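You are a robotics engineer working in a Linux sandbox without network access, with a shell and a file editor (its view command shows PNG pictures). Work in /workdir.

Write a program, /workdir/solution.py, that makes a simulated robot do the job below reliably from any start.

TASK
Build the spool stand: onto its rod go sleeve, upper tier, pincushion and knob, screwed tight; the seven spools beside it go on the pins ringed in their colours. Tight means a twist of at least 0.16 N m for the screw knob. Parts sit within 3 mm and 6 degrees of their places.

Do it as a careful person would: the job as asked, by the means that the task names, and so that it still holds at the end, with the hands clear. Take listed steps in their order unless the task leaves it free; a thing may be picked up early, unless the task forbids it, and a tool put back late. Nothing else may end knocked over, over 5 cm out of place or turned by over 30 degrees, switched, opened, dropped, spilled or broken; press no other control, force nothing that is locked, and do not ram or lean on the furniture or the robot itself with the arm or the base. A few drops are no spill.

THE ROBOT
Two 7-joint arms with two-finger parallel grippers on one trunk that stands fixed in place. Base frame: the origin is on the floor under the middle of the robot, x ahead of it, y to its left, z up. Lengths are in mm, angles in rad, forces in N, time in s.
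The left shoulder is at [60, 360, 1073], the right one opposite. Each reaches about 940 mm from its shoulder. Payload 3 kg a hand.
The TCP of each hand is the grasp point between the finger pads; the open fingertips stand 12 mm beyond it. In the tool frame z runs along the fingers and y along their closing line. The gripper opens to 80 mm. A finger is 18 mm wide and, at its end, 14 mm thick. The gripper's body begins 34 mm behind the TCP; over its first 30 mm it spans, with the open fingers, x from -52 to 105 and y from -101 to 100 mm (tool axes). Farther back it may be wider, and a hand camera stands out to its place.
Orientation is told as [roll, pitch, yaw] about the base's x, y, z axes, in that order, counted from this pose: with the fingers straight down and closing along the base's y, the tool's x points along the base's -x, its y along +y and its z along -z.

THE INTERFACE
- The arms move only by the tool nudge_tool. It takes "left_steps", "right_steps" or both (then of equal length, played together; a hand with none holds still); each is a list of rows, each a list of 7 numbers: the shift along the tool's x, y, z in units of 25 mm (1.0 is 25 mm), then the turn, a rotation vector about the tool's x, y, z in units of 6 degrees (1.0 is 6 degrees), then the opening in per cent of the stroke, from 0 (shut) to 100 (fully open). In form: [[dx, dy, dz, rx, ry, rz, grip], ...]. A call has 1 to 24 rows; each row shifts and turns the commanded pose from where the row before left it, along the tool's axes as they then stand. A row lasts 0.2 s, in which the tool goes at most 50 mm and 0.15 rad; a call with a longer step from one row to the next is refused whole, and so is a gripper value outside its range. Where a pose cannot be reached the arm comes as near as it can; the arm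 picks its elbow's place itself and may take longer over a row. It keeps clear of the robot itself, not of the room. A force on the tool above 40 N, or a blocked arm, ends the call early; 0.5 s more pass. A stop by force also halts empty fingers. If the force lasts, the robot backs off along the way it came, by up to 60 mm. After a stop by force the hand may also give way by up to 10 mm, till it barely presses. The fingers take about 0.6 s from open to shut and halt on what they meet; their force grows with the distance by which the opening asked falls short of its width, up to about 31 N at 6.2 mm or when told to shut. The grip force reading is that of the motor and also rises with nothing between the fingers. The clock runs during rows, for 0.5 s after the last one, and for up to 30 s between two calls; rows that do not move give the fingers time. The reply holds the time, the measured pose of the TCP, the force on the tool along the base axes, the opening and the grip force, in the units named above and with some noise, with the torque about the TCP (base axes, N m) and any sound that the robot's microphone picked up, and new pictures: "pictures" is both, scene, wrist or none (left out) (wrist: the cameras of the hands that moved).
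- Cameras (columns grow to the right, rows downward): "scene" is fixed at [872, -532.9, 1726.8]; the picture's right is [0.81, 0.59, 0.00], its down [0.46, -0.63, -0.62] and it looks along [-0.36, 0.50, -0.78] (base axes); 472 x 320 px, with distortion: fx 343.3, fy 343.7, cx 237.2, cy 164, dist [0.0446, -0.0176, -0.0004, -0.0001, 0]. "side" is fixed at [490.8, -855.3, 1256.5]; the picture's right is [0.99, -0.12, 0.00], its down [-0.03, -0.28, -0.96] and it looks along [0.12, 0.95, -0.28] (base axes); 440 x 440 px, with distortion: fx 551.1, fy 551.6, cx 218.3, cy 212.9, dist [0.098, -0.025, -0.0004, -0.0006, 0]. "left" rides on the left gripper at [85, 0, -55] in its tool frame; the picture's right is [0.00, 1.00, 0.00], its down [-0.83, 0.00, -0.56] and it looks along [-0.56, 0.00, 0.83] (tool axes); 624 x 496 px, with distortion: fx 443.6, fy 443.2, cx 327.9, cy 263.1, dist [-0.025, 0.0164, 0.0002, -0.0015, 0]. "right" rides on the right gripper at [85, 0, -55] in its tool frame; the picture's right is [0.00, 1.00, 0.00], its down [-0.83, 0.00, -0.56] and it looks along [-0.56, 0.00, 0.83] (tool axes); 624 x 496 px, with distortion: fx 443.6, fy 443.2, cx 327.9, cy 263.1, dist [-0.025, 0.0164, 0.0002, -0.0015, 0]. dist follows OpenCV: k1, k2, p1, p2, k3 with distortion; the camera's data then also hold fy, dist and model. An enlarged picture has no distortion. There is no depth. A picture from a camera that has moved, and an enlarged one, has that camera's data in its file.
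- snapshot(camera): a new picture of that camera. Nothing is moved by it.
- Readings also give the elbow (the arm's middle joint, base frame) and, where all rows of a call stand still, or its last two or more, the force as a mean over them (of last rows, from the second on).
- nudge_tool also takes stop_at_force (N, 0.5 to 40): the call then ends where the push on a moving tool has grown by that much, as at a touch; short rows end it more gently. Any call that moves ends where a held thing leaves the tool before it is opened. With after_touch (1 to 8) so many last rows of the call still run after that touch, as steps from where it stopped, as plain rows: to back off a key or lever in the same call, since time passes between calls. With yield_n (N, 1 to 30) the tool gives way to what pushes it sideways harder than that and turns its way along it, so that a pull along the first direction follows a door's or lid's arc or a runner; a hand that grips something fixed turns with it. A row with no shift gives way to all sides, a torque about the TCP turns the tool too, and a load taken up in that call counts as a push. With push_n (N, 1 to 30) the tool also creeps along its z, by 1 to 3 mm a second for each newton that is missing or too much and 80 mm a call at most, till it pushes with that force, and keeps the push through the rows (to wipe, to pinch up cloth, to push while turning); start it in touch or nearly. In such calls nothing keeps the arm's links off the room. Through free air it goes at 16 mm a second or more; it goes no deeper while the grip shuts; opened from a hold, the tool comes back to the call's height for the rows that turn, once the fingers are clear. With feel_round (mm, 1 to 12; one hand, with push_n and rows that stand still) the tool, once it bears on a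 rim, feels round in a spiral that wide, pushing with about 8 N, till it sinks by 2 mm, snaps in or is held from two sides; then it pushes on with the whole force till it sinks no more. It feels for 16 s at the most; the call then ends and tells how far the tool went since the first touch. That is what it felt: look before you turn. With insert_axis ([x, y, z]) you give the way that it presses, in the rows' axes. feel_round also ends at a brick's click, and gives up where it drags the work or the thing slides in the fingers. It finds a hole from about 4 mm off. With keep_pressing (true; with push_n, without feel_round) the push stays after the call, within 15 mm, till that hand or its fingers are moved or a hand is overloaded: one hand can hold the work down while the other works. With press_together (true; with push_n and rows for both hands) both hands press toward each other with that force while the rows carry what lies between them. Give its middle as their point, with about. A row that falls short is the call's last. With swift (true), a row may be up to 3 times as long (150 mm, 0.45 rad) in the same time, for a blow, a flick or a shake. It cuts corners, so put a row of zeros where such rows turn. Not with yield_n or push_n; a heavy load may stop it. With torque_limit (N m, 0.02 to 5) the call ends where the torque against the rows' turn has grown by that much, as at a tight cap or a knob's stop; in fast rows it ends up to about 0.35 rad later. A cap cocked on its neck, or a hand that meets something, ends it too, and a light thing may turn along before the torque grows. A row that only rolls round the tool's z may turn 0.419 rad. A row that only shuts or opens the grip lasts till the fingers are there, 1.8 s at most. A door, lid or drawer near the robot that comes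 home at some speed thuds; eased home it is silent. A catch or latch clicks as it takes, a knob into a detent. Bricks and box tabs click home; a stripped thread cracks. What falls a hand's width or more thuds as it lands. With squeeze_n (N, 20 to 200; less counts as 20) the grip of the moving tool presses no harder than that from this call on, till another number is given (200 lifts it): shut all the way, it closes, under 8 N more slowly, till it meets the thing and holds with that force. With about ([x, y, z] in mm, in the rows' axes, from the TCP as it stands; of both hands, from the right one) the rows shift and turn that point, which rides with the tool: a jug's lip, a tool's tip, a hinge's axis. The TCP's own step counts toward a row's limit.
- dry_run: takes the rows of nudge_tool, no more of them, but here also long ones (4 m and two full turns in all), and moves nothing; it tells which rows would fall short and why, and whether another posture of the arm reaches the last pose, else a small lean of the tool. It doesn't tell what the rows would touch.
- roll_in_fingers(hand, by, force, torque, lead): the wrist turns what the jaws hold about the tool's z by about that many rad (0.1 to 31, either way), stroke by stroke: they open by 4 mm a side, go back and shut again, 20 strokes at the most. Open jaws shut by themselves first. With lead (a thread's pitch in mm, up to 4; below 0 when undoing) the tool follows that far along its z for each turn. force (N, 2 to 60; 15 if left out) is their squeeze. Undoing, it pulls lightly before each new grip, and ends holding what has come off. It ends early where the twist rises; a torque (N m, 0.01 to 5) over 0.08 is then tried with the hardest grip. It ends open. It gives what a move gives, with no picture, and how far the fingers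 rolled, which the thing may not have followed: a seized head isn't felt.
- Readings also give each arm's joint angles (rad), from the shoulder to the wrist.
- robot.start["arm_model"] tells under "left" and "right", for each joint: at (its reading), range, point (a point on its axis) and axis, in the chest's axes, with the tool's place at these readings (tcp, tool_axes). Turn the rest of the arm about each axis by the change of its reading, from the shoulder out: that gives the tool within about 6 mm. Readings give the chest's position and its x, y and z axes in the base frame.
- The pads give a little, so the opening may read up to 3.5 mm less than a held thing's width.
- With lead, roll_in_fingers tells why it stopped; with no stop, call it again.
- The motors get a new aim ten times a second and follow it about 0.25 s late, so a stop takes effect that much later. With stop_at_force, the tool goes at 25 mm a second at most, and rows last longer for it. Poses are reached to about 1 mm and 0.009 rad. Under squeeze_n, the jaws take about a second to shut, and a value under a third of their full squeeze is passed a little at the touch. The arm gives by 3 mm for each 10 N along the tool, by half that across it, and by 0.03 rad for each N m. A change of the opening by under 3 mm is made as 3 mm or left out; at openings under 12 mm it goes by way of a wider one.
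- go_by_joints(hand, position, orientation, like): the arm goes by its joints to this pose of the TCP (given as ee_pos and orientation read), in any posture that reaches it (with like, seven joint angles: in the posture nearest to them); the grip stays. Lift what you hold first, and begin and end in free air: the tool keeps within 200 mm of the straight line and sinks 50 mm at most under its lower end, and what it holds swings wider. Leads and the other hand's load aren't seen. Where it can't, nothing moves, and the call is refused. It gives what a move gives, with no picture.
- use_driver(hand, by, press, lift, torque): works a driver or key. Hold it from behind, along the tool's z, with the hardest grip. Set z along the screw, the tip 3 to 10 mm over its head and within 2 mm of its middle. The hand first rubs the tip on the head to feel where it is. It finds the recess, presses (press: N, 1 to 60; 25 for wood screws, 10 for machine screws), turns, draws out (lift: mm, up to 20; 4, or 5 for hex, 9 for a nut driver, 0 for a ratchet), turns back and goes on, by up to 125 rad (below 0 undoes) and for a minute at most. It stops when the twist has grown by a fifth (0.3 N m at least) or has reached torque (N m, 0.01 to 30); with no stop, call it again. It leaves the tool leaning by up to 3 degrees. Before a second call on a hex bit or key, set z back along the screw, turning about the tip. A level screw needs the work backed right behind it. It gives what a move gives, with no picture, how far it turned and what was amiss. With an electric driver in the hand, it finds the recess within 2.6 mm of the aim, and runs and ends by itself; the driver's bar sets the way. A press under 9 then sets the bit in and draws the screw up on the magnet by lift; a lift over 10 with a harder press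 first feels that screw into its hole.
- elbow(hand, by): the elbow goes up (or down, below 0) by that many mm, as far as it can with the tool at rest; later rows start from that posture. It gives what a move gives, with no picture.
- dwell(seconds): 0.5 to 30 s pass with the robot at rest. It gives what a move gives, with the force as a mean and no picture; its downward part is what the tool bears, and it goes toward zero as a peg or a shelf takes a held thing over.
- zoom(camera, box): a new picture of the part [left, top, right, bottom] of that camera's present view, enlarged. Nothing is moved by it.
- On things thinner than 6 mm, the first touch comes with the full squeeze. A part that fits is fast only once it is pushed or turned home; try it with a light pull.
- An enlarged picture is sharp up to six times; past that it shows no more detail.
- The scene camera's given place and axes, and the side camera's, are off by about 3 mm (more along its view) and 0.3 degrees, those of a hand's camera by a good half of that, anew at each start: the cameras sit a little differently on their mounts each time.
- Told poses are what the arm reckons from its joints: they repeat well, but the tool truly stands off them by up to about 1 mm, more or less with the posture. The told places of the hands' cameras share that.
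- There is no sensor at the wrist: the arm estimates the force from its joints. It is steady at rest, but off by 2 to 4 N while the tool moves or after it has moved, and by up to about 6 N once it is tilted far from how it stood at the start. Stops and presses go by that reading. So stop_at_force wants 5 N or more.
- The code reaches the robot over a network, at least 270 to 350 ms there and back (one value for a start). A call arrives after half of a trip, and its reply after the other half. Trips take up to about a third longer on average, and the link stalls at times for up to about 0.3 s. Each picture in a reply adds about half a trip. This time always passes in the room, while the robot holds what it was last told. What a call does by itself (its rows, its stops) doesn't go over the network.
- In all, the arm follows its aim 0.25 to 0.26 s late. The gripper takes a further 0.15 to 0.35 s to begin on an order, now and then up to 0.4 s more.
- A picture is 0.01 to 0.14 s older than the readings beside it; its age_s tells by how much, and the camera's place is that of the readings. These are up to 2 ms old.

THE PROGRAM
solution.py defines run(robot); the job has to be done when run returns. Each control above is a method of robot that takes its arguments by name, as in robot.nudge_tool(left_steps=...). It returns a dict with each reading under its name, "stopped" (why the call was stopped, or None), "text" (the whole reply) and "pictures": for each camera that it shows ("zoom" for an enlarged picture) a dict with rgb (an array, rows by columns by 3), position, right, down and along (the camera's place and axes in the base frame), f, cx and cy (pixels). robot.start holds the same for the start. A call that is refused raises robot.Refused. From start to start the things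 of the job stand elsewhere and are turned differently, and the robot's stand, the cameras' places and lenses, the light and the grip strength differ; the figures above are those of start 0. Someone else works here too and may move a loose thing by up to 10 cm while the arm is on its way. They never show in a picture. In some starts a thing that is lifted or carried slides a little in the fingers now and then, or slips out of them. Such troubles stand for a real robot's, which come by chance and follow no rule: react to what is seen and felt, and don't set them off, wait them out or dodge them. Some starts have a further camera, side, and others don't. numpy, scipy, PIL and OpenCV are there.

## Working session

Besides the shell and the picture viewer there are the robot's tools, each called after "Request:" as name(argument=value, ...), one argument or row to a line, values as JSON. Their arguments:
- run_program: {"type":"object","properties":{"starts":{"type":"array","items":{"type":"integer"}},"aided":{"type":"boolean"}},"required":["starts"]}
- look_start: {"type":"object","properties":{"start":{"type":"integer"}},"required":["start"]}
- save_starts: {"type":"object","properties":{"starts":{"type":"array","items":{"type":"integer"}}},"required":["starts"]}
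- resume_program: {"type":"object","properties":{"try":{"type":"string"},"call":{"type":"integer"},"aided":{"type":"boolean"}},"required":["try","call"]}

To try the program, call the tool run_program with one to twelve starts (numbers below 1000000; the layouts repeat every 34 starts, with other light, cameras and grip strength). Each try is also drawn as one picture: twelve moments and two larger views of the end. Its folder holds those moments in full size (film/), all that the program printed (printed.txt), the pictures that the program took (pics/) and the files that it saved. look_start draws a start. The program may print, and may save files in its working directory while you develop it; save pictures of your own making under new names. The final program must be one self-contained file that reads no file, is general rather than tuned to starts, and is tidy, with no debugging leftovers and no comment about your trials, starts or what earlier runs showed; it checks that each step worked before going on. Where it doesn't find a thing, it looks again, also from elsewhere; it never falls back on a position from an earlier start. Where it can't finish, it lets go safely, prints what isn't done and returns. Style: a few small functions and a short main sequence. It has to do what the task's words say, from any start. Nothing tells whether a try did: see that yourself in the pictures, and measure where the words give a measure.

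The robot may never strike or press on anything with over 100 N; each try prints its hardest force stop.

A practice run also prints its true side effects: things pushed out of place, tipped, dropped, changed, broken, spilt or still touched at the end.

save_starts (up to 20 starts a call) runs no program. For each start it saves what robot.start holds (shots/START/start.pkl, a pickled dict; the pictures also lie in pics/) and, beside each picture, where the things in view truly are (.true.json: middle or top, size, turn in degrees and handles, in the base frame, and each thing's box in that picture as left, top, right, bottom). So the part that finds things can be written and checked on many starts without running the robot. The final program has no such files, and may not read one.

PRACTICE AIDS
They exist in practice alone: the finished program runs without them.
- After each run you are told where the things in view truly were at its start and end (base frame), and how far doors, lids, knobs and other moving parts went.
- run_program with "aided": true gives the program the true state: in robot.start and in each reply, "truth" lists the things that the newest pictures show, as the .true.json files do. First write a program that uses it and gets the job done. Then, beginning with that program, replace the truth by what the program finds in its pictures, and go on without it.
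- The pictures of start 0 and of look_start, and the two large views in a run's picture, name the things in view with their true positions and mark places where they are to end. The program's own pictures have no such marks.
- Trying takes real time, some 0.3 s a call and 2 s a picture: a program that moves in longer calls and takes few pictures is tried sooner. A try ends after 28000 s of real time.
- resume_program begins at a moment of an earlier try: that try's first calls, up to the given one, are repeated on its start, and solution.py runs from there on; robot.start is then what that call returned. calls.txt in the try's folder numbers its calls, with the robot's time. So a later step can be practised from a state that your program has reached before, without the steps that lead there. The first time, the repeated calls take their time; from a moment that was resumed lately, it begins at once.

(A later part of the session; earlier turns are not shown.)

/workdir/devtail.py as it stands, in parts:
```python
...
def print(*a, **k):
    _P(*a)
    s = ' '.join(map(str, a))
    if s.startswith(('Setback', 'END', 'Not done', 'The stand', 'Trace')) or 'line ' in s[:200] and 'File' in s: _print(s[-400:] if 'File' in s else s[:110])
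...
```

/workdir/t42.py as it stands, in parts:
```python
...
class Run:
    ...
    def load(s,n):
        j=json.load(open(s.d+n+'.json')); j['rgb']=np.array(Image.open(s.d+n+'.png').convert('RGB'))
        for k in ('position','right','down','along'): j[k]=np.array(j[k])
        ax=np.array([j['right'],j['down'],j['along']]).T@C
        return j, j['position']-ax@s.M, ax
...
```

View /workdir/runs/031_start289/film.png

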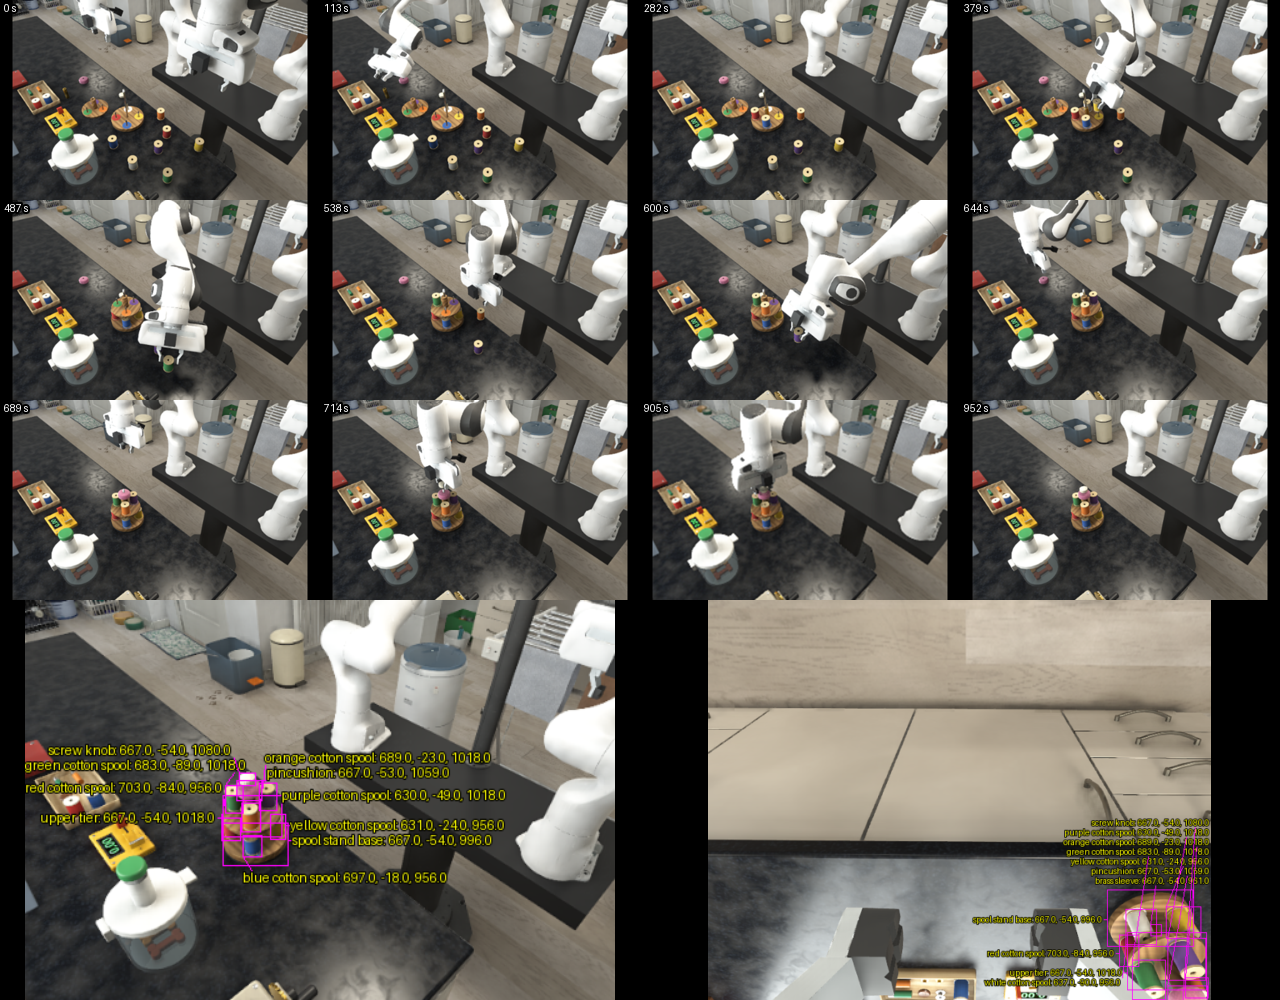

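View /workdir/runs/031_start277/film.png

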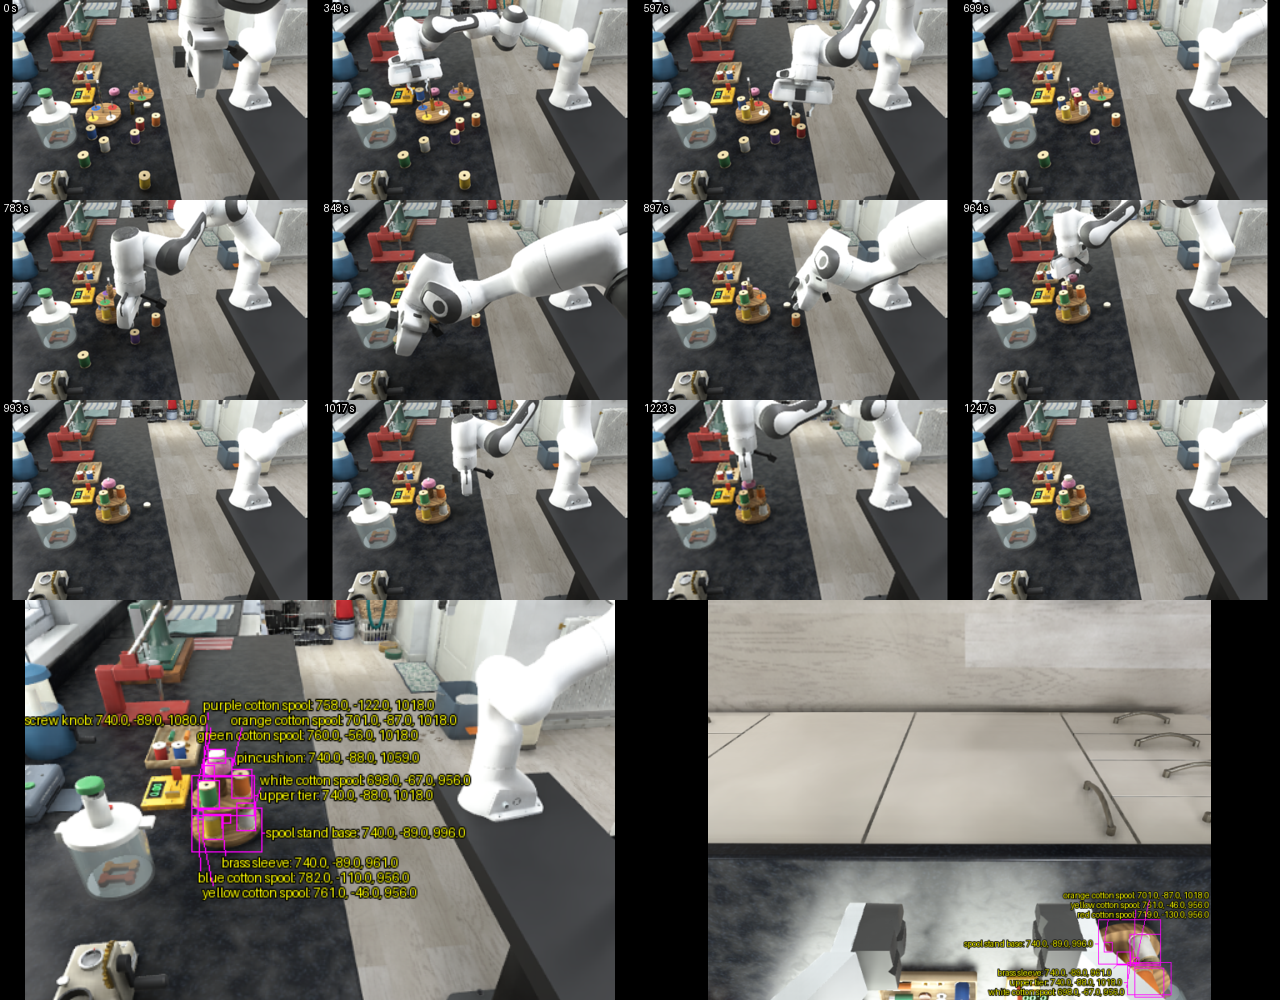

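```bash
cd /workdir && for s in 289 277; do echo == $s; cat runs/031_start$s/printed.txt; grep -v -E "^[0-9]+ [0-9.]+ s [a-z_]+$" runs/031_start$s/calls.txt | head; done; echo; for s in 286 304 275 279 283 285 289 293 300 303 291 277; do echo -n "$s: "; grep roll_in runs/031_start$s/calls.txt | awk '{printf "%s@%s ", $1,$2}'; python - <<EOF
L=[l.split() for l in open('runs/031_start$s/calls.txt') if l[0].isdigit()]
i=max(k for k,l in enumerate(L) if l[3]=='roll_in_fingers'); print(' last roll took %.1f s'%(float(L[i][1])-float(L[i-1][1])))
EOF
done; grep -n "def run_down" -A75 solution.py
```

```text
== 289
The stand is built and its knob is tight.
== 277
Setback: the red spool is not where it was
The stand is built and its knob is tight.

286: 439@1087.6 440@1147.6 441@1208.0 442@1237.6  last roll took 29.6 s
304: 363@882.1 364@943.1 365@998.6  last roll took 55.5 s
275: 328@749.2 329@822.2 330@873.9  last roll took 51.7 s
279: 378@919.1 379@987.2 380@1032.7 397@1067.3  last roll took 11.6 s
283: 326@774.6 327@847.3 328@900.1  last roll took 52.8 s
285: 335@767.9 336@837.8 337@902.8  last roll took 65.0 s
289: 333@782.3 334@853.9 335@904.9 352@939.5  last roll took 12.1 s
293: 396@945.8 397@1009.0 398@1064.3 415@1101.9  last roll took 12.8 s
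300: 394@964.9 395@1035.5 396@1087.4  last roll took 51.9 s
303: 424@1043.1 425@1116.0 426@1168.1  last roll took 52.1 s
291: 323@782.9 324@844.8 325@912.5  last roll took 67.7 s
277: 413@1091.7 414@1161.7 415@1211.2 432@1235.7  last roll took 1.1 s
1569:def run_down(arm, thread):
1570-    """Turns the knob until it bears; True if that takes about the length of thread that is left."""
1571-    total = 0.0
1572-    for _ in range(7):
1573-        rolled, stopped = arm.roll(20)
1574-        total += rolled
1575-        if stopped and total >= (0.96 if rolled > 0.3 else 0.7) * thread or total > 1.4 * THREAD:
1576-            return stopped
1577-    return False
1578-
1579-
1580-def unscrew(arm, knob):
1581-    """Turns the knob off its thread, to end with it in the fingers."""
1582-    for _ in range(5):
1583-        if arm.roll(-20)[1]:
1584-            break
1585-    if has_hold_of(arm, KNOB):
1586-        knob.place, arm.opening = arm.aim[:3] - KNOB.hold * UP, 0.0
1587-        arm.hold(knob)
1588-
1589-
1590-def tighten(arm):
1591-    """Twists the knob till it keeps resisting with double the twist asked; the push steadies the stand."""
1592-    idle, resisted = max(arm.read("ft_torque")[2], 0.0), []
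1593-    arm.set_opening(0.0)
1594-    arm.nudge([np.zeros(6)] * 6, push_n=9, keep_pressing=True)
1595-    while len(resisted) < 7 or len(resisted) < 12 and not all(resisted[-2:]):
1596-        stopped = arm.nudge([[0, 0, 0, 0, 0, 0.3]] * 2, push_n=9, keep_pressing=True, torque_limit=2 * TIGHT)
1597-        resisted.append(bool(stopped) or arm.read("ft_torque")[2] - idle > 2 * TIGHT)
1598-    let_go(arm, KNOB)
1599-    arm.adopt_pose()
1600-    return sum(resisted) >= 2
1601-
1602-
1603-class Errand:
1604-    """Carries out one move and checks each step of it."""
1605-
1606-    def __init__(self, move, planner, watch):
1607-        self.move, self.planner, self.watch = move, planner, watch
1608-        self.arm, self.part, self.kind, self.as_gripped = move.arm, move.part, move.kind, None
1609-
1610-    def way_to(self, goal):
1611-        arm = self.arm
1612-        posts = self.planner.posts(self.part) if arm.load else self.planner.posts()
1613-        return route(arm, arm.read("joint angles"), arm.aim, goal, self.kind, posts, bool(arm.load))
1614-
1615-    def travel(self, goal):
1616-        """Goes up and across, sees that nothing has moved, and feels its way down."""
1617-        arm, way = self.arm, self.way_to(goal)
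1618-        if not way:
1619-            raise Setback(f"there is no clear way for the {arm.hand} arm")
1620-        high, low = cut_at(way[0][2:], ROD_TOP + 50)
1621-        for leg in (way[0][:1], way[0][1:3], high):
1622-            if not np.allclose(leg[-1], arm.aim):
1623-                arm.move(*leg, stride=22.0 if arm.load else 35.0)
1624-                arm.trail += list(leg)
1625-        if not np.allclose(goal, arm.aim):
1626-            self.watch.check(self.watch.snapshot(), self.part)
1627-        for pose in low:
1628-            if not np.allclose(pose, arm.aim) and not arm.lower(pose, force=TOUCH + 2):
1629-                raise Setback(f"something is in the way of the {arm.hand} arm")
1630-            arm.trail.append(pose)
1631-
1632-    def look(self):
1633-        picture = self.arm.picture()
1634-        self.watch.check(self.arm.reply["pictures"]["scene"], self.part)
1635-        return picture
1636-
1637-    def sight(self, picture, part, reach):
1638-        """Corrects a part's place by this picture, if it is in view; it has to be near where it was."""
1639-        parts = self.planner.parts.values()
1640-        if in_view([picture], part, parts):
1641-            if not part.lying and not (part is self.part and part.mounted):
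1642-                level_camera(picture, part, parts, reach)
1643-            place, axes, share = locate([picture], part, parts, reach)
1644-            if share < FAIR_FIT or np.linalg.norm(place - part.place) > reach + 2:
```

```bash
cd /workdir && grep -n "tighten\|run_down" solution.py; sed -n '/    def screw/,/^    def [a-z]/p' solution.py | head -60; grep -n "    def roll" -A16 solution.py; sed -n '/^def run(robot)/,$p' solution.py; for s in 289 277; do echo == $s; python - <<EOF
L=[l.split() for l in open('runs/031_start$s/calls.txt') if l[0].isdigit()]
print(' '.join('%s:%s:%.1f'%(b[0],b[3][:4],float(b[1])-float(a[1])) for a,b in list(zip(L,L[1:]))[-40:]))
EOF
done
```

```text
1569:def run_down(arm, thread):
1590:def tighten(arm):
1726:        if not run_down(arm, thread):
1731:            if tighten(arm) or arm.roll(6)[0] < 0.3:    # far past its first touch, it gives no more
    def screw_tight(self, thread=THREAD):
        arm, knob, pose = self.arm, self.part, self.move.leave
        arm.load = None
        if not run_down(arm, thread):
            unscrew(arm, knob)
            raise Setback("the knob does not run down its thread")
        for _ in range(3):
            arm.move([*arm.aim[:2], pose[2], pose[3] + 20, 0])
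            if tighten(arm) or arm.roll(6)[0] < 0.3:    # far past its first touch, it gives no more
                self.planner.knob_tight = True
                return
        raise Setback("the knob does not get tight")

    def rescrew(self):
319:    def roll(self, by):
320-        """Turns a screw part by so many radians at the most; returns how far, and whether something ended it."""
321-        q = self.read("joint angles")
322-        self.call(self.robot.roll_in_fingers, hand=self.hand, by=by, force=20, torque=0.08 if by > 0 else 0.6,
323-                  lead=PITCH * np.sign(by))
324-        turn = (self.read("joint angles") - q) @ self.kin.forward(q[None])[3][0] @ UP
325-        self.aim, self.opening = self.aim + [0, 0, 0, np.degrees(turn), 0], float(self.read("opening"))
326-        self.adopt_pose()
327-        return self.reply["fingers rolled"], bool(self.reply["stopped"])
328-
329-    def take_rest_posture(self):
330-        self.call(self.robot.go_by_joints, hand=self.hand, position=self.rest[:3].tolist(),
331-                  orientation=[0.0, 0.0, 0.0], like=self.rest_posture.tolist())
332-        self.aim, self.aim_axes, self.trail = self.rest.copy(), tool_axes(self.rest), []
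333-
334-
335-
def run(robot):
    """Looks and builds; after each setback it looks again and goes on from what it finds."""
    arms = [Arm(robot, hand) for hand in HANDS]
    middle, planner = bearing(sum(arm.aim[:3] for arm in arms)), Planner(arms)
    watch, setbacks = Watch(robot, planner), []
    for arm in arms:
        get_ready(arm)
    for attempt in range(20):
        try:
            watch.forget()
            watch.renew()
            look_around(planner, middle, attempt)
            build(planner, watch)
            break
        except Setback as why:
            print(f"Setback: {why}")
            setbacks.append(str(why))
            if any(arm.trail for arm in arms) or setbacks[-5:] == [str(why)] * 5:
                break
    report(planner)
== 289
319:nudg:1.3 320:nudg:3.7 321:nudg:1.2 322:nudg:2.2 323:nudg:1.0 324:nudg:3.2 325:nudg:2.4 326:nudg:1.0 327:nudg:1.7 328:nudg:1.0 329:nudg:1.0 330:nudg:0.9 331:nudg:2.0 332:nudg:1.3 333:roll:60.5 334:roll:71.6 335:roll:51.0 336:nudg:2.6 337:nudg:1.9 338:nudg:2.0 339:nudg:1.3 340:nudg:1.3 341:nudg:1.2 342:nudg:1.3 343:nudg:1.1 344:nudg:1.2 345:nudg:1.3 346:nudg:1.2 347:nudg:1.2 348:nudg:1.2 349:nudg:1.2 350:nudg:1.2 351:nudg:1.3 352:roll:12.1 353:nudg:1.4 354:nudg:1.4 355:nudg:1.0 356:nudg:5.8 357:go_b:2.3 358:snap:0.4
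== 277
399:nudg:1.6 400:nudg:3.6 401:nudg:1.5 402:nudg:2.4 403:nudg:1.1 404:nudg:3.1 405:nudg:2.3 406:nudg:1.2 407:nudg:1.9 408:nudg:1.0 409:nudg:1.2 410:nudg:1.1 411:nudg:2.1 412:nudg:1.4 413:roll:59.3 414:roll:70.0 415:roll:49.5 416:nudg:2.9 417:nudg:1.4 418:nudg:2.1 419:nudg:1.3 420:nudg:1.3 421:nudg:1.3 422:nudg:1.4 423:nudg:1.3 424:nudg:1.3 425:nudg:1.3 426:nudg:1.3 427:nudg:1.3 428:nudg:1.3 429:nudg:1.3 430:nudg:1.3 431:nudg:1.3 432:roll:1.1 433:nudg:1.2 434:nudg:1.4 435:nudg:1.2 436:nudg:5.5 437:go_b:1.6 438:snap:0.4
```

```bash
cd /workdir && ls -d runs/*/all.pkl | wc -l && cat devtail.py | head -60; grep -n "    def call" -A22 solution.py; grep -n "^def let_go" -A12 solution.py; grep -n "    def adopt_pose" -A10 solution.py
```

```text
88


import pickle as _pk, traceback as _tb, time as _time
_S = dict(truth={}, n=0, t=0, planner=None, now={})
def _short(n): return {'spool stand base':'base','upper tier':'tier','brass sleeve':'sleeve','screw knob':'knob'}.get(n,n.replace('cotton ',''))
_F = open('log.txt', 'w'); _print = print; _ALL = []
def _P(*a, **k): _print(*a, file=_F, flush=True)
def print(*a, **k):
    _P(*a)
    s = ' '.join(map(str, a))
    if s.startswith(('Setback', 'END', 'Not done', 'The stand', 'Trace')) or 'line ' in s[:200] and 'File' in s: _print(s[-400:] if 'File' in s else s[:110])
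class _Spy:
    def __init__(s, robot): s._r = robot; s.start = robot.start; s.Refused = robot.Refused
    def __getattr__(s, name):
        def call(**k):
            r = getattr(s._r, name)(**k); _S['n'] += 1; _S['t'] = r.get('time_s', _S['t']); _S['reply'] = r
            T = r.get('truth'); _ALL.append((_S['n'], name, k, {a: b for a, b in r.items() if a not in ('pictures', 'text', 'truth')}))
            if T and r.get('pictures'):
                _S['now'] = {}
                for t in T:
                    n = _short(t['name']); old = _S['truth'].get(n); _S['truth'][n] = _S['now'][n] = t
                    if old and n not in ('press stud','dog biscuit','thread reel') and sum(_short(u['name']) == n for u in T) == 1 and _S.get('part') not in ('knob', 'base') and n != _S.get('part') and 'foot_top_z' in t and (np.linalg.norm(np.array(old['centre']) - t['centre']) > 2.5 or abs(t['tilt']-old['tilt']) > 3):
                        print('   !! MOVED', n, old['centre'], '->', t['centre'], 'tilt', t['tilt'], 'call', _S['n'])
            if r.get('stopped') and "row's line" not in r['stopped']: print('   !! stopped', _S['n'], r['stopped'][:150])
            for line in r.get('text', '').split('\n'):
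                if any(w in line for w in ('sound', 'heard', 'thud', 'crack', 'click')): print('   !! text', _S['n'], line[:200])
            return r
        return call
def _parts(): return [(p.name, p.place.copy(), p.axes.copy(), p.mounted) for p in _S['planner'].parts.values()]
def _tint(p): return np.median(p.lens['rgb'].reshape(-1,3)/(p.rgb.reshape(-1,3)+1e-3),0)
def _log(tag, part, before, picture):
    t = _S['now'].get(part.name); fit = _S.get('fit', (0, 0, -1))
    _P('  %3d %5.0fs %-5s %-12s at %s d %s tilt %.1f share %.2f %s' % (_S['n'], _S['t'], tag, part.name, part.place.round(1), (part.place - before).round(1), np.degrees(np.arccos(min(part.axes[2, 2], 1))), fit[2], 'err %s truetilt %s' % (np.round(part.middle - t['centre'], 1), t['tilt']) if t and picture else ''))
    if picture: _pk.dump(dict(tag=tag, name=part.name, place=part.place, axes=part.axes, share=fit[2], position=picture.position, shot=picture.lens, usable=picture.usable > 0, tint=_tint(picture), parts=_parts(), reply={k: v for k, v in _S['reply'].items() if k != 'pictures'}, scene=_S['reply']['pictures'].get('scene')), open('c%03d_%s.pkl' % (_S['n'], tag), 'wb'))
def _wrap(owner, name):
    def deco(f):
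        old = owner[name] if isinstance(owner, dict) else getattr(owner, name)
        new = lambda *a, **k: f(old, *a, **k)
        owner.__setitem__(name, new) if isinstance(owner, dict) else setattr(owner, name, new)
    return deco
_G = globals()
@_wrap(_G, 'align')
def _(old, *a): r = old(*a); _S['fit'] = r; return r
@_wrap(Errand, 'look')
def _(old, s): _S['pic'] = None; _S['pic'] = old(s); return _S['pic']
@_wrap(Errand, 'sight')
def _(old, s, picture, part, reach):
    before = part.place.copy(); _S['fit'] = (0, 0, -1)
    try: old(s, picture, part, reach)
    finally: _log('sight', part, before, picture)
@_wrap(Errand, 'check_load')
def _(old, s):
    before = s.part.place.copy()
    try: return old(s)
    finally: _log('load', s.part, before, _S['pic'])
@_wrap(_G, 'lower_load')
def _(old, arm, level, marks=()):
    r = old(arm, level, marks); _P('  %3d %5.0fs lowered left %.1f' % (_S['n'], _S['t'], r)); return r
@_wrap(_G, 'tighten')
def _(old, arm):
225:    def call(self, control, **arguments):
226-        try:
227-            self.reply = control(**arguments)
228-        except self.robot.Refused as why:
229-            raise Setback(f"the {self.hand} arm refused: {why}") from why
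230-
231-    def nudge(self, rows, **options):
232-        grip = float(np.clip(self.opening / 0.8, 0, 100))
233-        steps = [[*map(float, row), grip] for row in rows]
234-        self.call(self.robot.nudge_tool, **{f"{self.hand}_steps": steps}, **options)
235-        if self.load:
236-            place, axes = self.load_pose
237-            self.load.put(self.read("ee_pos") + self.axes() @ place, self.axes() @ axes)
238-        return self.reply["stopped"]
239-
240-    def hold(self, part):
241-        """From now on the part follows the tool in the model."""
242-        self.load = part
243-        self.load_pose = self.axes().T @ (part.place - self.read("ee_pos")), self.axes().T @ part.axes
244-
245-    def cylinders(self):
246-        """Upright cylinders that cover the arm and its hand."""
247-        q = self.read("joint angles")[None]
1501:def let_go(arm, kind):
1502-    arm.load = None
1503-    arm.set_opening(kind.width + PLAY)
1504-
1505-
1506-def pose_for(arm, foot):
1507-    """The pose, near the present one, at which the held part stands upright with its foot there."""
1508-    offset, axes = arm.load_pose
1509-    pose = arm.aim.copy()
1510-    pose[4] += np.degrees(np.arcsin(tool_axes(pose) @ axes[:, 2] @ heading(pose[3])))
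1511-    pose[:3] = foot - tool_axes(pose) @ offset
1512-    return pose
1513-
218:    def adopt_pose(self):
219-        """Takes the measured pose as the one told, after the arm has moved by itself."""
220-        self.aim_axes = axes = self.axes()
221-        yaw = self.aim[3] + wrap(bearing(axes[:, 1]) - 90 - self.aim[3])
222-        tilt = np.degrees(np.arctan2(axes[:, 2] @ heading(yaw), -axes[2, 2]))
223-        self.aim = np.array([*self.read("ee_pos"), yaw, tilt])
224-
225-    def call(self, control, **arguments):
226-        try:
227-            self.reply = control(**arguments)
228-        except self.robot.Refused as why:
```

```bash
cd /workdir && python - <<'EOF'
import glob
for f in sorted(glob.glob('runs/0[23]*_start*/calls.txt')):
    L=[l.split() for l in open(f) if l[0].isdigit()]
    r=[(k,float(L[k][1])-float(L[k-1][1])) for k in range(1,len(L)) if L[k][3]=='roll_in_fingers']
    conf=[(L[k][0],round(d,1)) for (k,d),(k0,_) in zip(r[1:],r) if 10<k-k0<22]
    if conf: print(f.split('/')[1],conf)
EOF
```

```text
020_start76 [('478', 12.6), ('499', 12.5)]
022_start7 [('541', 12.8)]
023_start111 [('367', 13.1)]
023_start124 [('601', 12.5)]
023_start131 [('438', 12.5)]
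026_start217 [('401', 12.5)]
026_start221 [('467', 12.9)]
026_start232 [('413', 12.3)]
030_start248 [('484', 12.5)]
031_start277 [('432', 1.1)]
031_start279 [('397', 11.6)]
031_start289 [('352', 12.1)]
031_start293 [('415', 12.8)]
```

```bash
cd /workdir && python - <<'EOF'
import glob,pickle,numpy as np
np.set_printoptions(suppress=True,precision=1,linewidth=200)
for d in ['026_start217','026_start221','026_start232','023_start111','023_start131']:
    A=pickle.load(open(f'runs/{d}/all.pkl','rb'))
    i=max(k for k,a in enumerate(A) if a[1]=='roll_in_fingers'); h=A[i][2]['hand']
    print('==',d,h)
    for n,name,k,r in A[i-17:i+2]:
        if h+'_ee_pos' not in r: continue
        print(n,name[:5],np.array(r[h+'_ee_pos']),'F',np.array(r[h+'_contact_force']),'Tz %.2f'%r[h+'_ft_torque'][2],'yaw %.1f'%np.degrees(r[h+'_orientation'][2]),'op',r[h+'_opening'],r.get('fingers rolled',''),(r['stopped'] or '')[:110])
print()
for f in sorted(glob.glob('runs/*/all.pkl')):
    A=pickle.load(open(f,'rb'))
    for n,name,k,r in A:
        s=r.get('stopped') or ''
        if name=='roll_in_fingers' and ('force' in s or ' N' in s.replace(' N m','')): print(f,n,k,r.get('fingers rolled'),s[:200])
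EOF
```

```text
== 026_start217 right
384 roll_ [ 712.2 -194.  1089.8] F [-1.8  0.8 -1.5] Tz -0.04 yaw 75.2 op 44.6 7.243 the twist at the wrist rose to the torque asked for
385 nudge [ 712.6 -193.6 1087.8] F [ 0.8  1.1 -2.4] Tz -0.28 yaw 20.1 op 44.6  
386 nudge [ 712.6 -193.6 1087.7] F [ 0.7  1.  -2.7] Tz -0.33 yaw 20.2 op 28.8  
387 nudge [ 712.6 -193.6 1087.7] F [-1.8  0.1  8.2] Tz -0.41 yaw 20.1 op 28.8  
388 nudge [ 712.6 -193.6 1087.1] F [3.  0.3 7.4] Tz -0.16 yaw 16.8 op 28.6  
389 nudge [ 712.6 -193.6 1087.1] F [ 1.3 -0.4  9.7] Tz -0.05 yaw 13.3 op 28.6  
390 nudge [ 712.6 -193.6 1087.1] F [0.  0.6 9.7] Tz -0.01 yaw 9.9 op 28.6  
391 nudge [ 712.6 -193.6 1087. ] F [-1.5  0.  10.1] Tz -0.04 yaw 6.2 op 28.6  
392 nudge [ 712.6 -193.6 1087. ] F [-1.8  0.1  8.8] Tz 0.06 yaw 2.6 op 28.6  
393 nudge [ 712.6 -193.6 1087. ] F [-2.1 -0.2  9. ] Tz -0.02 yaw -1.0 op 28.6  
394 nudge [ 712.5 -193.6 1087. ] F [-1.7 -0.1  8.1] Tz 0.19 yaw -4.2 op 28.6  
395 nudge [ 712.3 -193.5 1086.9] F [-4.9 -1.2  9.1] Tz 0.22 yaw -7.9 op 28.8  
396 nudge [ 712.8 -193.7 1086.9] F [-0.7  0.3 10.2] Tz 0.22 yaw -11.7 op 29.1  
397 nudge [ 712.5 -193.6 1086.9] F [-0.4  0.5  9.1] Tz 0.11 yaw -15.3 op 29.3  
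398 nudge [ 712.6 -193.6 1086.9] F [-2.1 -0.2  9.4] Tz 0.13 yaw -19.0 op 29.3  
399 nudge [ 712.4 -193.6 1086.9] F [-0.7  0.   9.7] Tz 0.09 yaw -22.6 op 29.3  
400 nudge [ 712.5 -193.2 1082. ] F [-0.9  1.3  3.3] Tz -0.21 yaw -23.1 op 38.2  
401 roll_ [ 712.7 -193.4 1082.1] F [ 0.   1.2 -0.3] Tz -0.15 yaw -24.1 op 45.1 0.0 the twist at the wrist rose to the torque asked for
402 nudge [ 712.7 -193.4 1082.1] F [ 0.   1.1 -0.5] Tz -0.18 yaw -24.1 op 38.2  
== 026_start221 right
450 roll_ [ 668.3  -55.9 1087.5] F [-0.5 -0.9  0.4] Tz -0.13 yaw 79.7 op 44.5 7.261 the twist at the wrist rose to the torque asked for
451 nudge [ 668.5  -55.9 1086.4] F [-2.6 -0.5  0.6] Tz -0.02 yaw 19.8 op 44.5  
452 nudge [ 668.5  -56.  1086.4] F [-2.3 -0.3  0.7] Tz 0.01 yaw 19.9 op 28.5  
453 nudge [ 668.5  -56.  1086.4] F [-3.2 -1.1  8.9] Tz 0.03 yaw 20.0 op 28.5  
454 nudge [ 668.5  -56.1 1086.4] F [-2.3 -0.8  9.2] Tz 0.07 yaw 16.6 op 28.5  
455 nudge [ 668.6  -56.1 1086.4] F [-3.2 -1.5  8.1] Tz 0.11 yaw 13.1 op 28.5  
456 nudge [ 668.6  -56.1 1086.3] F [-2.8 -1.9  8.4] Tz 0.18 yaw 9.4 op 28.5  
457 nudge [ 668.6  -56.1 1086.3] F [-4.1 -3.7  9.4] Tz 0.20 yaw 6.0 op 28.5  
458 nudge [ 668.6  -56.1 1086.2] F [-4.2 -2.9 10.1] Tz 0.31 yaw 2.5 op 28.5  
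459 nudge [ 668.6  -56.1 1086.2] F [-4.5 -2.9  9.9] Tz 0.24 yaw -1.0 op 28.5  
460 nudge [ 668.8  -56.2 1086. ] F [-0.6 -4.   8. ] Tz 0.50 yaw -4.4 op 28.5  
461 nudge [ 668.6  -56.4 1085.5] F [-3.3 -3.7  8.6] Tz 0.18 yaw -8.3 op 28.8  
462 nudge [ 668.7  -56.4 1085.2] F [-2.4 -2.7  8. ] Tz 0.31 yaw -11.9 op 29.1  
463 nudge [ 668.7  -56.2 1084.8] F [-1.7 -4.   8.1] Tz 0.08 yaw -15.7 op 29.1  
464 nudge [ 668.7  -56.2 1084.5] F [-3.5 -3.   8.5] Tz 0.04 yaw -19.3 op 29.1  
465 nudge [ 668.8  -56.4 1084.3] F [-3.3 -3.3  6.5] Tz 0.08 yaw -23.0 op 29.1  
466 nudge [ 668.5  -56.3 1082.5] F [-0.9 -3.6  7.6] Tz 0.01 yaw -23.2 op 39.0  
467 roll_ [ 668.2  -55.7 1082.5] F [-0.5 -1.1 -1.5] Tz 0.02 yaw -24.0 op 45.8 0.017 the twist at the wrist rose to the torque asked for
468 nudge [ 668.3  -55.7 1082.6] F [-0.5 -1.2 -1.7] Tz 0.05 yaw -24.0 op 38.7  
== 026_start232 right
396 roll_ [ 690.1 -119.7 1087.6] F [-0.9  0.2  3.3] Tz -0.02 yaw 80.6 op 44.8 7.487 the twist at the wrist rose to the torque asked for
397 nudge [ 689.7 -119.8 1086.2] F [-1.6  0.1  2.5] Tz -0.06 yaw 19.8 op 44.8  
398 nudge [ 689.7 -119.9 1086.9] F [-2.2  0.7  2.5] Tz -0.07 yaw 20.0 op 28.8  
399 nudge [ 689.7 -119.9 1086.9] F [-2.9 -0.5  9. ] Tz -0.05 yaw 20.0 op 28.8  
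400 nudge [ 689.7 -119.9 1086.9] F [-2.1 -0.4  8.5] Tz 0.06 yaw 16.7 op 28.8  
401 nudge [ 689.7 -119.9 1086.8] F [-2.3 -0.2  9.3] Tz 0.08 yaw 13.2 op 28.8  
402 nudge [ 689.7 -119.9 1086.8] F [-1.2  0.   9.2] Tz 0.08 yaw 9.7 op 28.8  
403 nudge [ 689.7 -119.9 1086.8] F [-0.2 -1.9  9.9] Tz 0.09 yaw 5.9 op 28.8  
404 nudge [ 689.7 -119.9 1086.8] F [-2.1  1.  10.1] Tz 0.13 yaw 2.6 op 28.8  
405 nudge [ 689.8 -119.8 1086.7] F [-1.8 -0.4  8.1] Tz 0.26 yaw -1.0 op 28.8  
406 nudge [ 690.2 -119.8 1086.6] F [ 0.6 -1.2  8.7] Tz 0.23 yaw -4.3 op 28.8  
407 nudge [ 690.4 -120.1 1086.5] F [-1.4  0.   7.2] Tz 0.24 yaw -8.2 op 29.2  
408 nudge [ 690.1 -120.1 1086.2] F [-1.1 -1.1 10.7] Tz 0.28 yaw -12.1 op 29.2  
409 nudge [ 690.4 -120.2 1086.1] F [1.3 0.5 6.8] Tz 0.23 yaw -15.6 op 29.2  
410 nudge [ 690.2 -120.  1085.5] F [ 0.5 -2.5  8.3] Tz 0.14 yaw -19.1 op 29.2  
411 nudge [ 690.4 -120.1 1085.2] F [-2.2 -2.2  8.9] Tz 0.07 yaw -23.1 op 29.2  
412 nudge [ 689.8 -119.6 1082.3] F [ 0.2 -0.1  5.5] Tz -0.10 yaw -23.1 op 39.2  
413 roll_ [ 689.8 -119.8 1082.3] F [ 0.6 -2.7  2.8] Tz -0.09 yaw -23.7 op 45.2 0.0 the twist at the wrist rose to the torque asked for
414 nudge [ 689.8 -119.7 1082.3] F [-0.8  0.   3.4] Tz -0.06 yaw -23.7 op 38.0  
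== 023_start111 right
350 roll_ [ 763.1 -130.7 1087.7] F [ 0.3 -0.5  1. ] Tz -0.10 yaw 65.6 op 44.5 7.261 the twist at the wrist rose to the torque asked for
351 nudge [ 763.  -130.8 1087.7] F [-0.4 -0.9  0.2] Tz -0.15 yaw 20.2 op 44.5  
352 nudge [ 763.5 -130.7 1087.2] F [-0.4 -0.8  0.1] Tz -0.14 yaw 20.4 op 29.1  
353 nudge [ 763.4 -130.7 1087.2] F [-1.1 -1.1  9.2] Tz -0.17 yaw 20.3 op 29.1  
354 nudge [ 763.5 -130.7 1087.1] F [-1.4 -2.2  7.5] Tz -0.01 yaw 16.9 op 29.1  
355 nudge [ 763.5 -130.7 1087.1] F [-3.3 -0.5 10.4] Tz 0.16 yaw 13.2 op 29.1  
356 nudge [ 763.6 -130.7 1087.1] F [-2.1 -0.7  8.2] Tz 0.00 yaw 9.9 op 29.1  
357 nudge [ 764.  -130.7 1087.1] F [-1.8 -1.1  7.9] Tz 0.08 yaw 6.4 op 29.1  
358 nudge [ 763.7 -130.7 1087.1] F [-2.2 -1.1  9. ] Tz -0.08 yaw 2.8 op 29.1  
359 nudge [ 763.7 -130.8 1087.1] F [1.8 1.  9.1] Tz 0.00 yaw -1.3 op 28.6  
360 nudge [ 764.2 -130.6 1086.9] F [ 1.9 -0.7  8.9] Tz 0.06 yaw -4.7 op 28.6  
361 nudge [ 764.1 -130.7 1086.8] F [ 2.1 -0.2  9.8] Tz 0.16 yaw -8.2 op 28.6  
362 nudge [ 764.1 -130.7 1086.8] F [ 0.8 -0.8  7.5] Tz 0.19 yaw -11.5 op 28.6  
363 nudge [ 764.1 -130.8 1086.8] F [ 0.7 -1.   9. ] Tz 0.19 yaw -14.9 op 28.6  
364 nudge [ 764.1 -131.  1086.8] F [ 0.8 -1.4  9.2] Tz 0.37 yaw -18.6 op 28.6  
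365 nudge [ 764.3 -131.1 1086.8] F [ 0.4 -2.1  7.4] Tz 0.20 yaw -22.2 op 28.8  
366 nudge [ 763.5 -130.6 1082.1] F [-0.2 -1.1  4.6] Tz 0.05 yaw -22.9 op 38.9  
367 roll_ [ 763.  -131.4 1082.2] F [-0.5 -1.1  1.3] Tz -0.20 yaw -23.1 op 45.1 0.0 the twist at the wrist rose to the torque asked for
368 nudge [ 763.  -131.4 1082.2] F [-0.2 -1.1  1.5] Tz -0.16 yaw -23.1 op 38.1  
== 023_start131 left
421 roll_ [ 710.4   47.3 1088.5] F [ 0.2  0.5 -0.3] Tz -0.09 yaw -105.1 op 44.7 1.518 the twist at the wrist rose to the torque asked for
422 nudge [ 710.2   46.4 1086.7] F [-0.4 -1.2 -0.4] Tz 0.09 yaw 20.1 op 44.7  
423 nudge [ 710.3   46.8 1086.4] F [-0.3 -1.5 -0.5] Tz 0.06 yaw 19.9 op 29.0  
424 nudge [ 710.3   46.8 1086.4] F [-0.9 -0.8  8.5] Tz -0.02 yaw 19.8 op 29.0  
425 nudge [ 710.2   46.7 1086.1] F [-2.3 -0.5  9.1] Tz 0.09 yaw 16.6 op 28.7  
426 nudge [ 710.2   46.7 1086.1] F [-0.8 -2.   7.8] Tz 0.09 yaw 13.0 op 28.7  
427 nudge [ 710.3   46.7 1086. ] F [-2.3 -0.7  9.1] Tz 0.22 yaw 9.3 op 28.7  
428 nudge [ 710.3   46.7 1086. ] F [-1.8 -1.1  8.2] Tz 0.23 yaw 6.0 op 28.7  
429 nudge [ 710.4   46.6 1085.9] F [-2.2 -0.5  7.4] Tz 0.29 yaw 2.2 op 28.7  
430 nudge [ 710.4   46.6 1085.8] F [-2.3  0.4  9.2] Tz 0.30 yaw -1.0 op 28.7  
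431 nudge [ 710.4   46.6 1085.8] F [-3.5 -0.4  9.4] Tz 0.36 yaw -4.6 op 28.7  
432 nudge [ 710.5   46.6 1085.7] F [-2.  -1.   7.9] Tz 0.49 yaw -8.0 op 28.7  
433 nudge [ 710.5   46.6 1085.3] F [-2.  -0.6  7.8] Tz 0.41 yaw -11.8 op 29.0  
434 nudge [ 710.3   46.6 1084.9] F [-1.8 -0.9  7.3] Tz 0.36 yaw -15.5 op 29.3  
435 nudge [ 710.4   46.6 1084.5] F [ 0.4 -3.5  7.1] Tz 0.35 yaw -19.1 op 29.4  
436 nudge [ 710.4   46.5 1084. ] F [-2.3 -1.4  8.3] Tz 0.33 yaw -23.0 op 29.4  
437 nudge [ 710.    46.9 1082.1] F [-2.2 -0.7  6.8] Tz 0.12 yaw -23.3 op 37.9  
438 roll_ [ 709.3   45.  1082.2] F [ 0.4 -1.   0.7] Tz 0.01 yaw -23.9 op 45.4 0.0 the twist at the wrist rose to the torque asked for
439 nudge [ 710.1   46.9 1082.2] F [1.5 2.1 0.8] Tz -0.04 yaw -23.8 op 39.1  
```

```bash
cd /workdir && sed -n 196,318p solution.py && sed -n 1700,1775p solution.py && python - <<'EOF'
import glob,pickle,collections,re
C=collections.Counter()
for f in sorted(glob.glob('runs/*/all.pkl')):
    for n,name,k,r in pickle.load(open(f,'rb')):
        s=r.get('stopped') or ''
        if name=='roll_in_fingers': C['roll',k['by']>0,re.sub(r'[\d.]+','#',s)[:140]]+=1
        elif k.get('torque_limit'): C['limit',re.sub(r'[\d.]+','#',s)[:140]]+=1
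for k,v in C.most_common(): print(v,k)
EOF
```

```text
    """A step did not work; the scene has to be looked at again."""


class Arm:
    """Moves one arm and keeps track of the pose that it has been told to hold."""

    def __init__(self, robot, hand):
        self.robot, self.hand, self.reply = robot, hand, robot.start
        self.kin = Kinematics(robot.start["arm_model"][hand], np.array(robot.start["chest position"]))
        self.rest_posture = np.array([0.0, -1.1, 0.0, 2.4, 0.0, 1.842, 0.0])
        self.rest = np.array([*self.kin.forward(self.rest_posture[None])[0][0], 0.0, 0.0])
        self.opening, self.camera = 80.0, HandCamera()
        self.load, self.load_pose = None, None
        self.aim, self.trail = np.zeros(5), []
        self.adopt_pose()

    def read(self, name):
        return np.array(self.reply[f"{self.hand}_{name}"], float)

    def axes(self):
        return Rotation.from_euler("xyz", self.read("orientation")).as_matrix() @ POINTING_DOWN

    def adopt_pose(self):
        """Takes the measured pose as the one told, after the arm has moved by itself."""
        self.aim_axes = axes = self.axes()
        yaw = self.aim[3] + wrap(bearing(axes[:, 1]) - 90 - self.aim[3])
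        tilt = np.degrees(np.arctan2(axes[:, 2] @ heading(yaw), -axes[2, 2]))
        self.aim = np.array([*self.read("ee_pos"), yaw, tilt])

    def call(self, control, **arguments):
        try:
            self.reply = control(**arguments)
        except self.robot.Refused as why:
            raise Setback(f"the {self.hand} arm refused: {why}") from why

    def nudge(self, rows, **options):
        grip = float(np.clip(self.opening / 0.8, 0, 100))
        steps = [[*map(float, row), grip] for row in rows]
        self.call(self.robot.nudge_tool, **{f"{self.hand}_steps": steps}, **options)
        if self.load:
            place, axes = self.load_pose
            self.load.put(self.read("ee_pos") + self.axes() @ place, self.axes() @ axes)
        return self.reply["stopped"]

    def hold(self, part):
        """From now on the part follows the tool in the model."""
        self.load = part
        self.load_pose = self.axes().T @ (part.place - self.read("ee_pos")), self.axes().T @ part.axes

    def cylinders(self):
        """Upright cylinders that cover the arm and its hand."""
        q = self.read("joint angles")[None]
        (centres,), radii = self.kin.spheres(q)
        hand = self.read("ee_pos") + HAND_BALLS[:, :3] @ self.axes().T
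        centres = np.vstack([centres, hand, np.linspace(self.kin.shoulder, self.read("elbow"), 4)])
        radii = np.concatenate([radii, HAND_BALLS[:, 3], np.full(4, 75)])
        return np.column_stack([centres[:, :2], radii, centres[:, 2] - radii, centres[:, 2] + radii])

    def picture(self):
        self.nudge([np.zeros(6)], pictures="both")
        return self.camera.picture(self.reply["pictures"][self.hand], self.read("ee_pos"), self.axes(),
                                   self.read("opening"))

    def can_reach(self, pose):
        way = self.kin.follow(self.read("joint angles")[None], self.aim, np.array([pose]), 45, 10)
        return all(ease > 0.05 for _, _, ease in way)

    def rows_to(self, poses):
        rows, place, axes = [], self.aim[:3], self.aim_axes
        for pose, next_axes in zip(poses, tool_axes(poses)):
            turn = Rotation.from_matrix(axes.T @ next_axes).as_rotvec(degrees=True)
            rows.append([*(axes.T @ (pose[:3] - place) / 25), *(turn / 6)])
            place, axes = pose[:3], next_axes
        return rows

    def straighten(self):
        """Takes out a sideways lean that a stop has left."""
        lean = Rotation.from_matrix(self.aim_axes.T @ tool_axes(self.aim)).as_rotvec(degrees=True)
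        if np.linalg.norm(lean) > 1.4:
            count = int(np.linalg.norm(lean) / 7) + 1
            self.nudge([[0, 0, 0, *(lean / count / 6)]] * count)
            self.aim_axes = tool_axes(self.aim)

    def move(self, *waypoints, stride=35.0, **options):
        """Goes straight from waypoint to waypoint; returns why it was stopped, or None."""
        self.straighten()
        poses, last = [], self.aim
        for point in np.array(waypoints, float):
            if not np.allclose(point, last) or len(waypoints) == 1:
                poses += list(np.linspace(last, point, steps_between(last, point, stride, 7.0) + 1)[1:])
            last = point
        for first in range(0, len(poses), 24):
            leg, start = np.array(poses[first:first + 24]), self.aim
            stopped = self.nudge(self.rows_to(leg), **options)
            self.aim, self.aim_axes = leg[-1], tool_axes(leg[-1])
            if stopped and "row's line" in stopped:
                way = leg[-1] - start
                self.aim = start + way * ((self.read("ee_pos") - start[:3]) @ way[:3]) / (way[:3] @ way[:3])
            elif stopped or np.linalg.norm(self.read("ee_pos") - self.aim[:3]) > 10:
                self.aim = min(leg, key=lambda pose: np.linalg.norm(pose[:3] - self.read("ee_pos")))
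                self.adopt_pose()
                raise Setback(stopped or f"the {self.hand} arm was held up on its way")
            if stopped:
                return stopped
        return None

    def shift(self, by, **options):
        return self.move(self.aim + [*by, 0, 0], **options)

    def set_opening(self, opening):
        self.opening = opening
        self.nudge([np.zeros(6)])

    def lower(self, *waypoints, force=TOUCH):
        """Goes down until something pushes back, passing over a touch that is gone at once; True if it got there."""
        waypoints = list(waypoints)
        for _ in range(4):
            start = self.aim
            if not self.move(*waypoints, stop_at_force=force) or np.linalg.norm(self.aim - start) < 1.5:
                break
            waypoints = [point for point in waypoints[:-1] if point[2] < self.aim[2]] + waypoints[-1:]
        return np.linalg.norm(self.aim - waypoints[-1]) < 2

        self.travel(lookout)
        self.sight(self.check_load(), self.part.host, 7.0)
        if np.linalg.norm(lookout - over) > 1:
            self.travel(over)
            self.check_load()

    def thread_on(self):
        """Lowers the part onto its pin or the rod, feeling for the bore if it catches."""
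        arm, part, foot = self.arm, self.part, seat_of(self.part).foot
        length, allowed = self.move.target.rise - MARGIN - 2, 9.5 if part.kind is KNOB else 2.5
        if part.kind is KNOB and np.linalg.norm((pose_for(arm, foot) - [*foot, 0, 0])[[0, 1, 4]]) > 2.5:
            raise Setback("the knob sits askew in the fingers")
        line_up(arm, foot + (length + 4) * UP)
        height = lower_load(arm, foot[2], [length])
        if height > allowed and has_hold_of(arm, self.kind):
            arm.nudge([np.zeros(6)] * 2, push_n=8, feel_round=4, insert_axis=(-arm.axes()[2]).tolist())
            arm.adopt_pose()
            height = lower_load(arm, foot[2])
        if height > allowed + 1:
            raise Setback(f"the {part.name} does not go onto its seat")
        if part.kind is KNOB and height < 6.8:    # its thread would hold it higher
            raise Setback("the knob has sunk beside the rod")

    def screw_tight(self, thread=THREAD):
        arm, knob, pose = self.arm, self.part, self.move.leave
        arm.load = None
        if not run_down(arm, thread):
            unscrew(arm, knob)
            raise Setback("the knob does not run down its thread")
        for _ in range(3):
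            arm.move([*arm.aim[:2], pose[2], pose[3] + 20, 0])
            if tighten(arm) or arm.roll(6)[0] < 0.3:    # far past its first touch, it gives no more
                self.planner.knob_tight = True
                return
        raise Setback("the knob does not get tight")

    def rescrew(self):
        """Screws down a knob that has been left on the rod, from the height at which it is seen."""
        arm, knob, site = self.arm, self.part, self.move.target
        arm.opening = KNOB.width + PLAY
        self.travel(site.over(self.move.leave))
        picture = self.look()
        self.sight(picture, knob.host, 7.0)
        foot, edges = seat_of(knob).foot, edges_among(knob, self.planner.parts.values())
        place, _, share = align([picture], edges, foot + 4 * UP, knob.axes, shifts([UP]), [6])
        pose = self.move.leave + (place - site.foot) @ np.eye(3, 5)
        if share < FAIR_FIT or not arm.lower(moved(pose, 25), pose):
            raise Setback("the knob is not upright on the rod")
        self.screw_tight(2 * np.pi * max(place[2] - foot[2] - 2, 0) / PITCH)

    def mount(self):
        self.aim_at_seat()
        self.thread_on()
        if self.kind is KNOB:
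            self.screw_tight()
        self.part.mount()

    def put_down(self, site, pose):
        if site.along is None:
            set_down(self.arm, site.foot)
        else:
            self.arm.lower(pose)

    def park(self):
        self.travel(self.move.target.over(self.move.leave))
        if self.kind is not BASE:
            self.check_load()
        self.put_down(self.move.target, self.move.leave)

    def leave(self):
        """Lets go, rises and sees that the part has stayed where it was put."""
        arm, part, pose = self.arm, self.part, self.move.leave
        let_go(arm, self.kind)
        arm.move([*arm.aim[:2], pose[2] + np.clip(self.move.target.rise, 35, 55), arm.aim[3], pose[4]], stride=20.0)
        picture = self.look()
        if part.mounted:
601 ('limit', '')
126 ('roll', True, '')
75 ('roll', True, 'the twist at the wrist rose to the torque asked for')
32 ('limit', 'stopped in row # (right hand): the torque grew by the amount asked; the commanded pose is now the measured one')
18 ('limit', 'stopped in row # (left hand): the torque grew by the amount asked; the commanded pose is now the measured one')
2 ('roll', False, '')
1 ('roll', False, 'it has come off its thread and is still held')
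```

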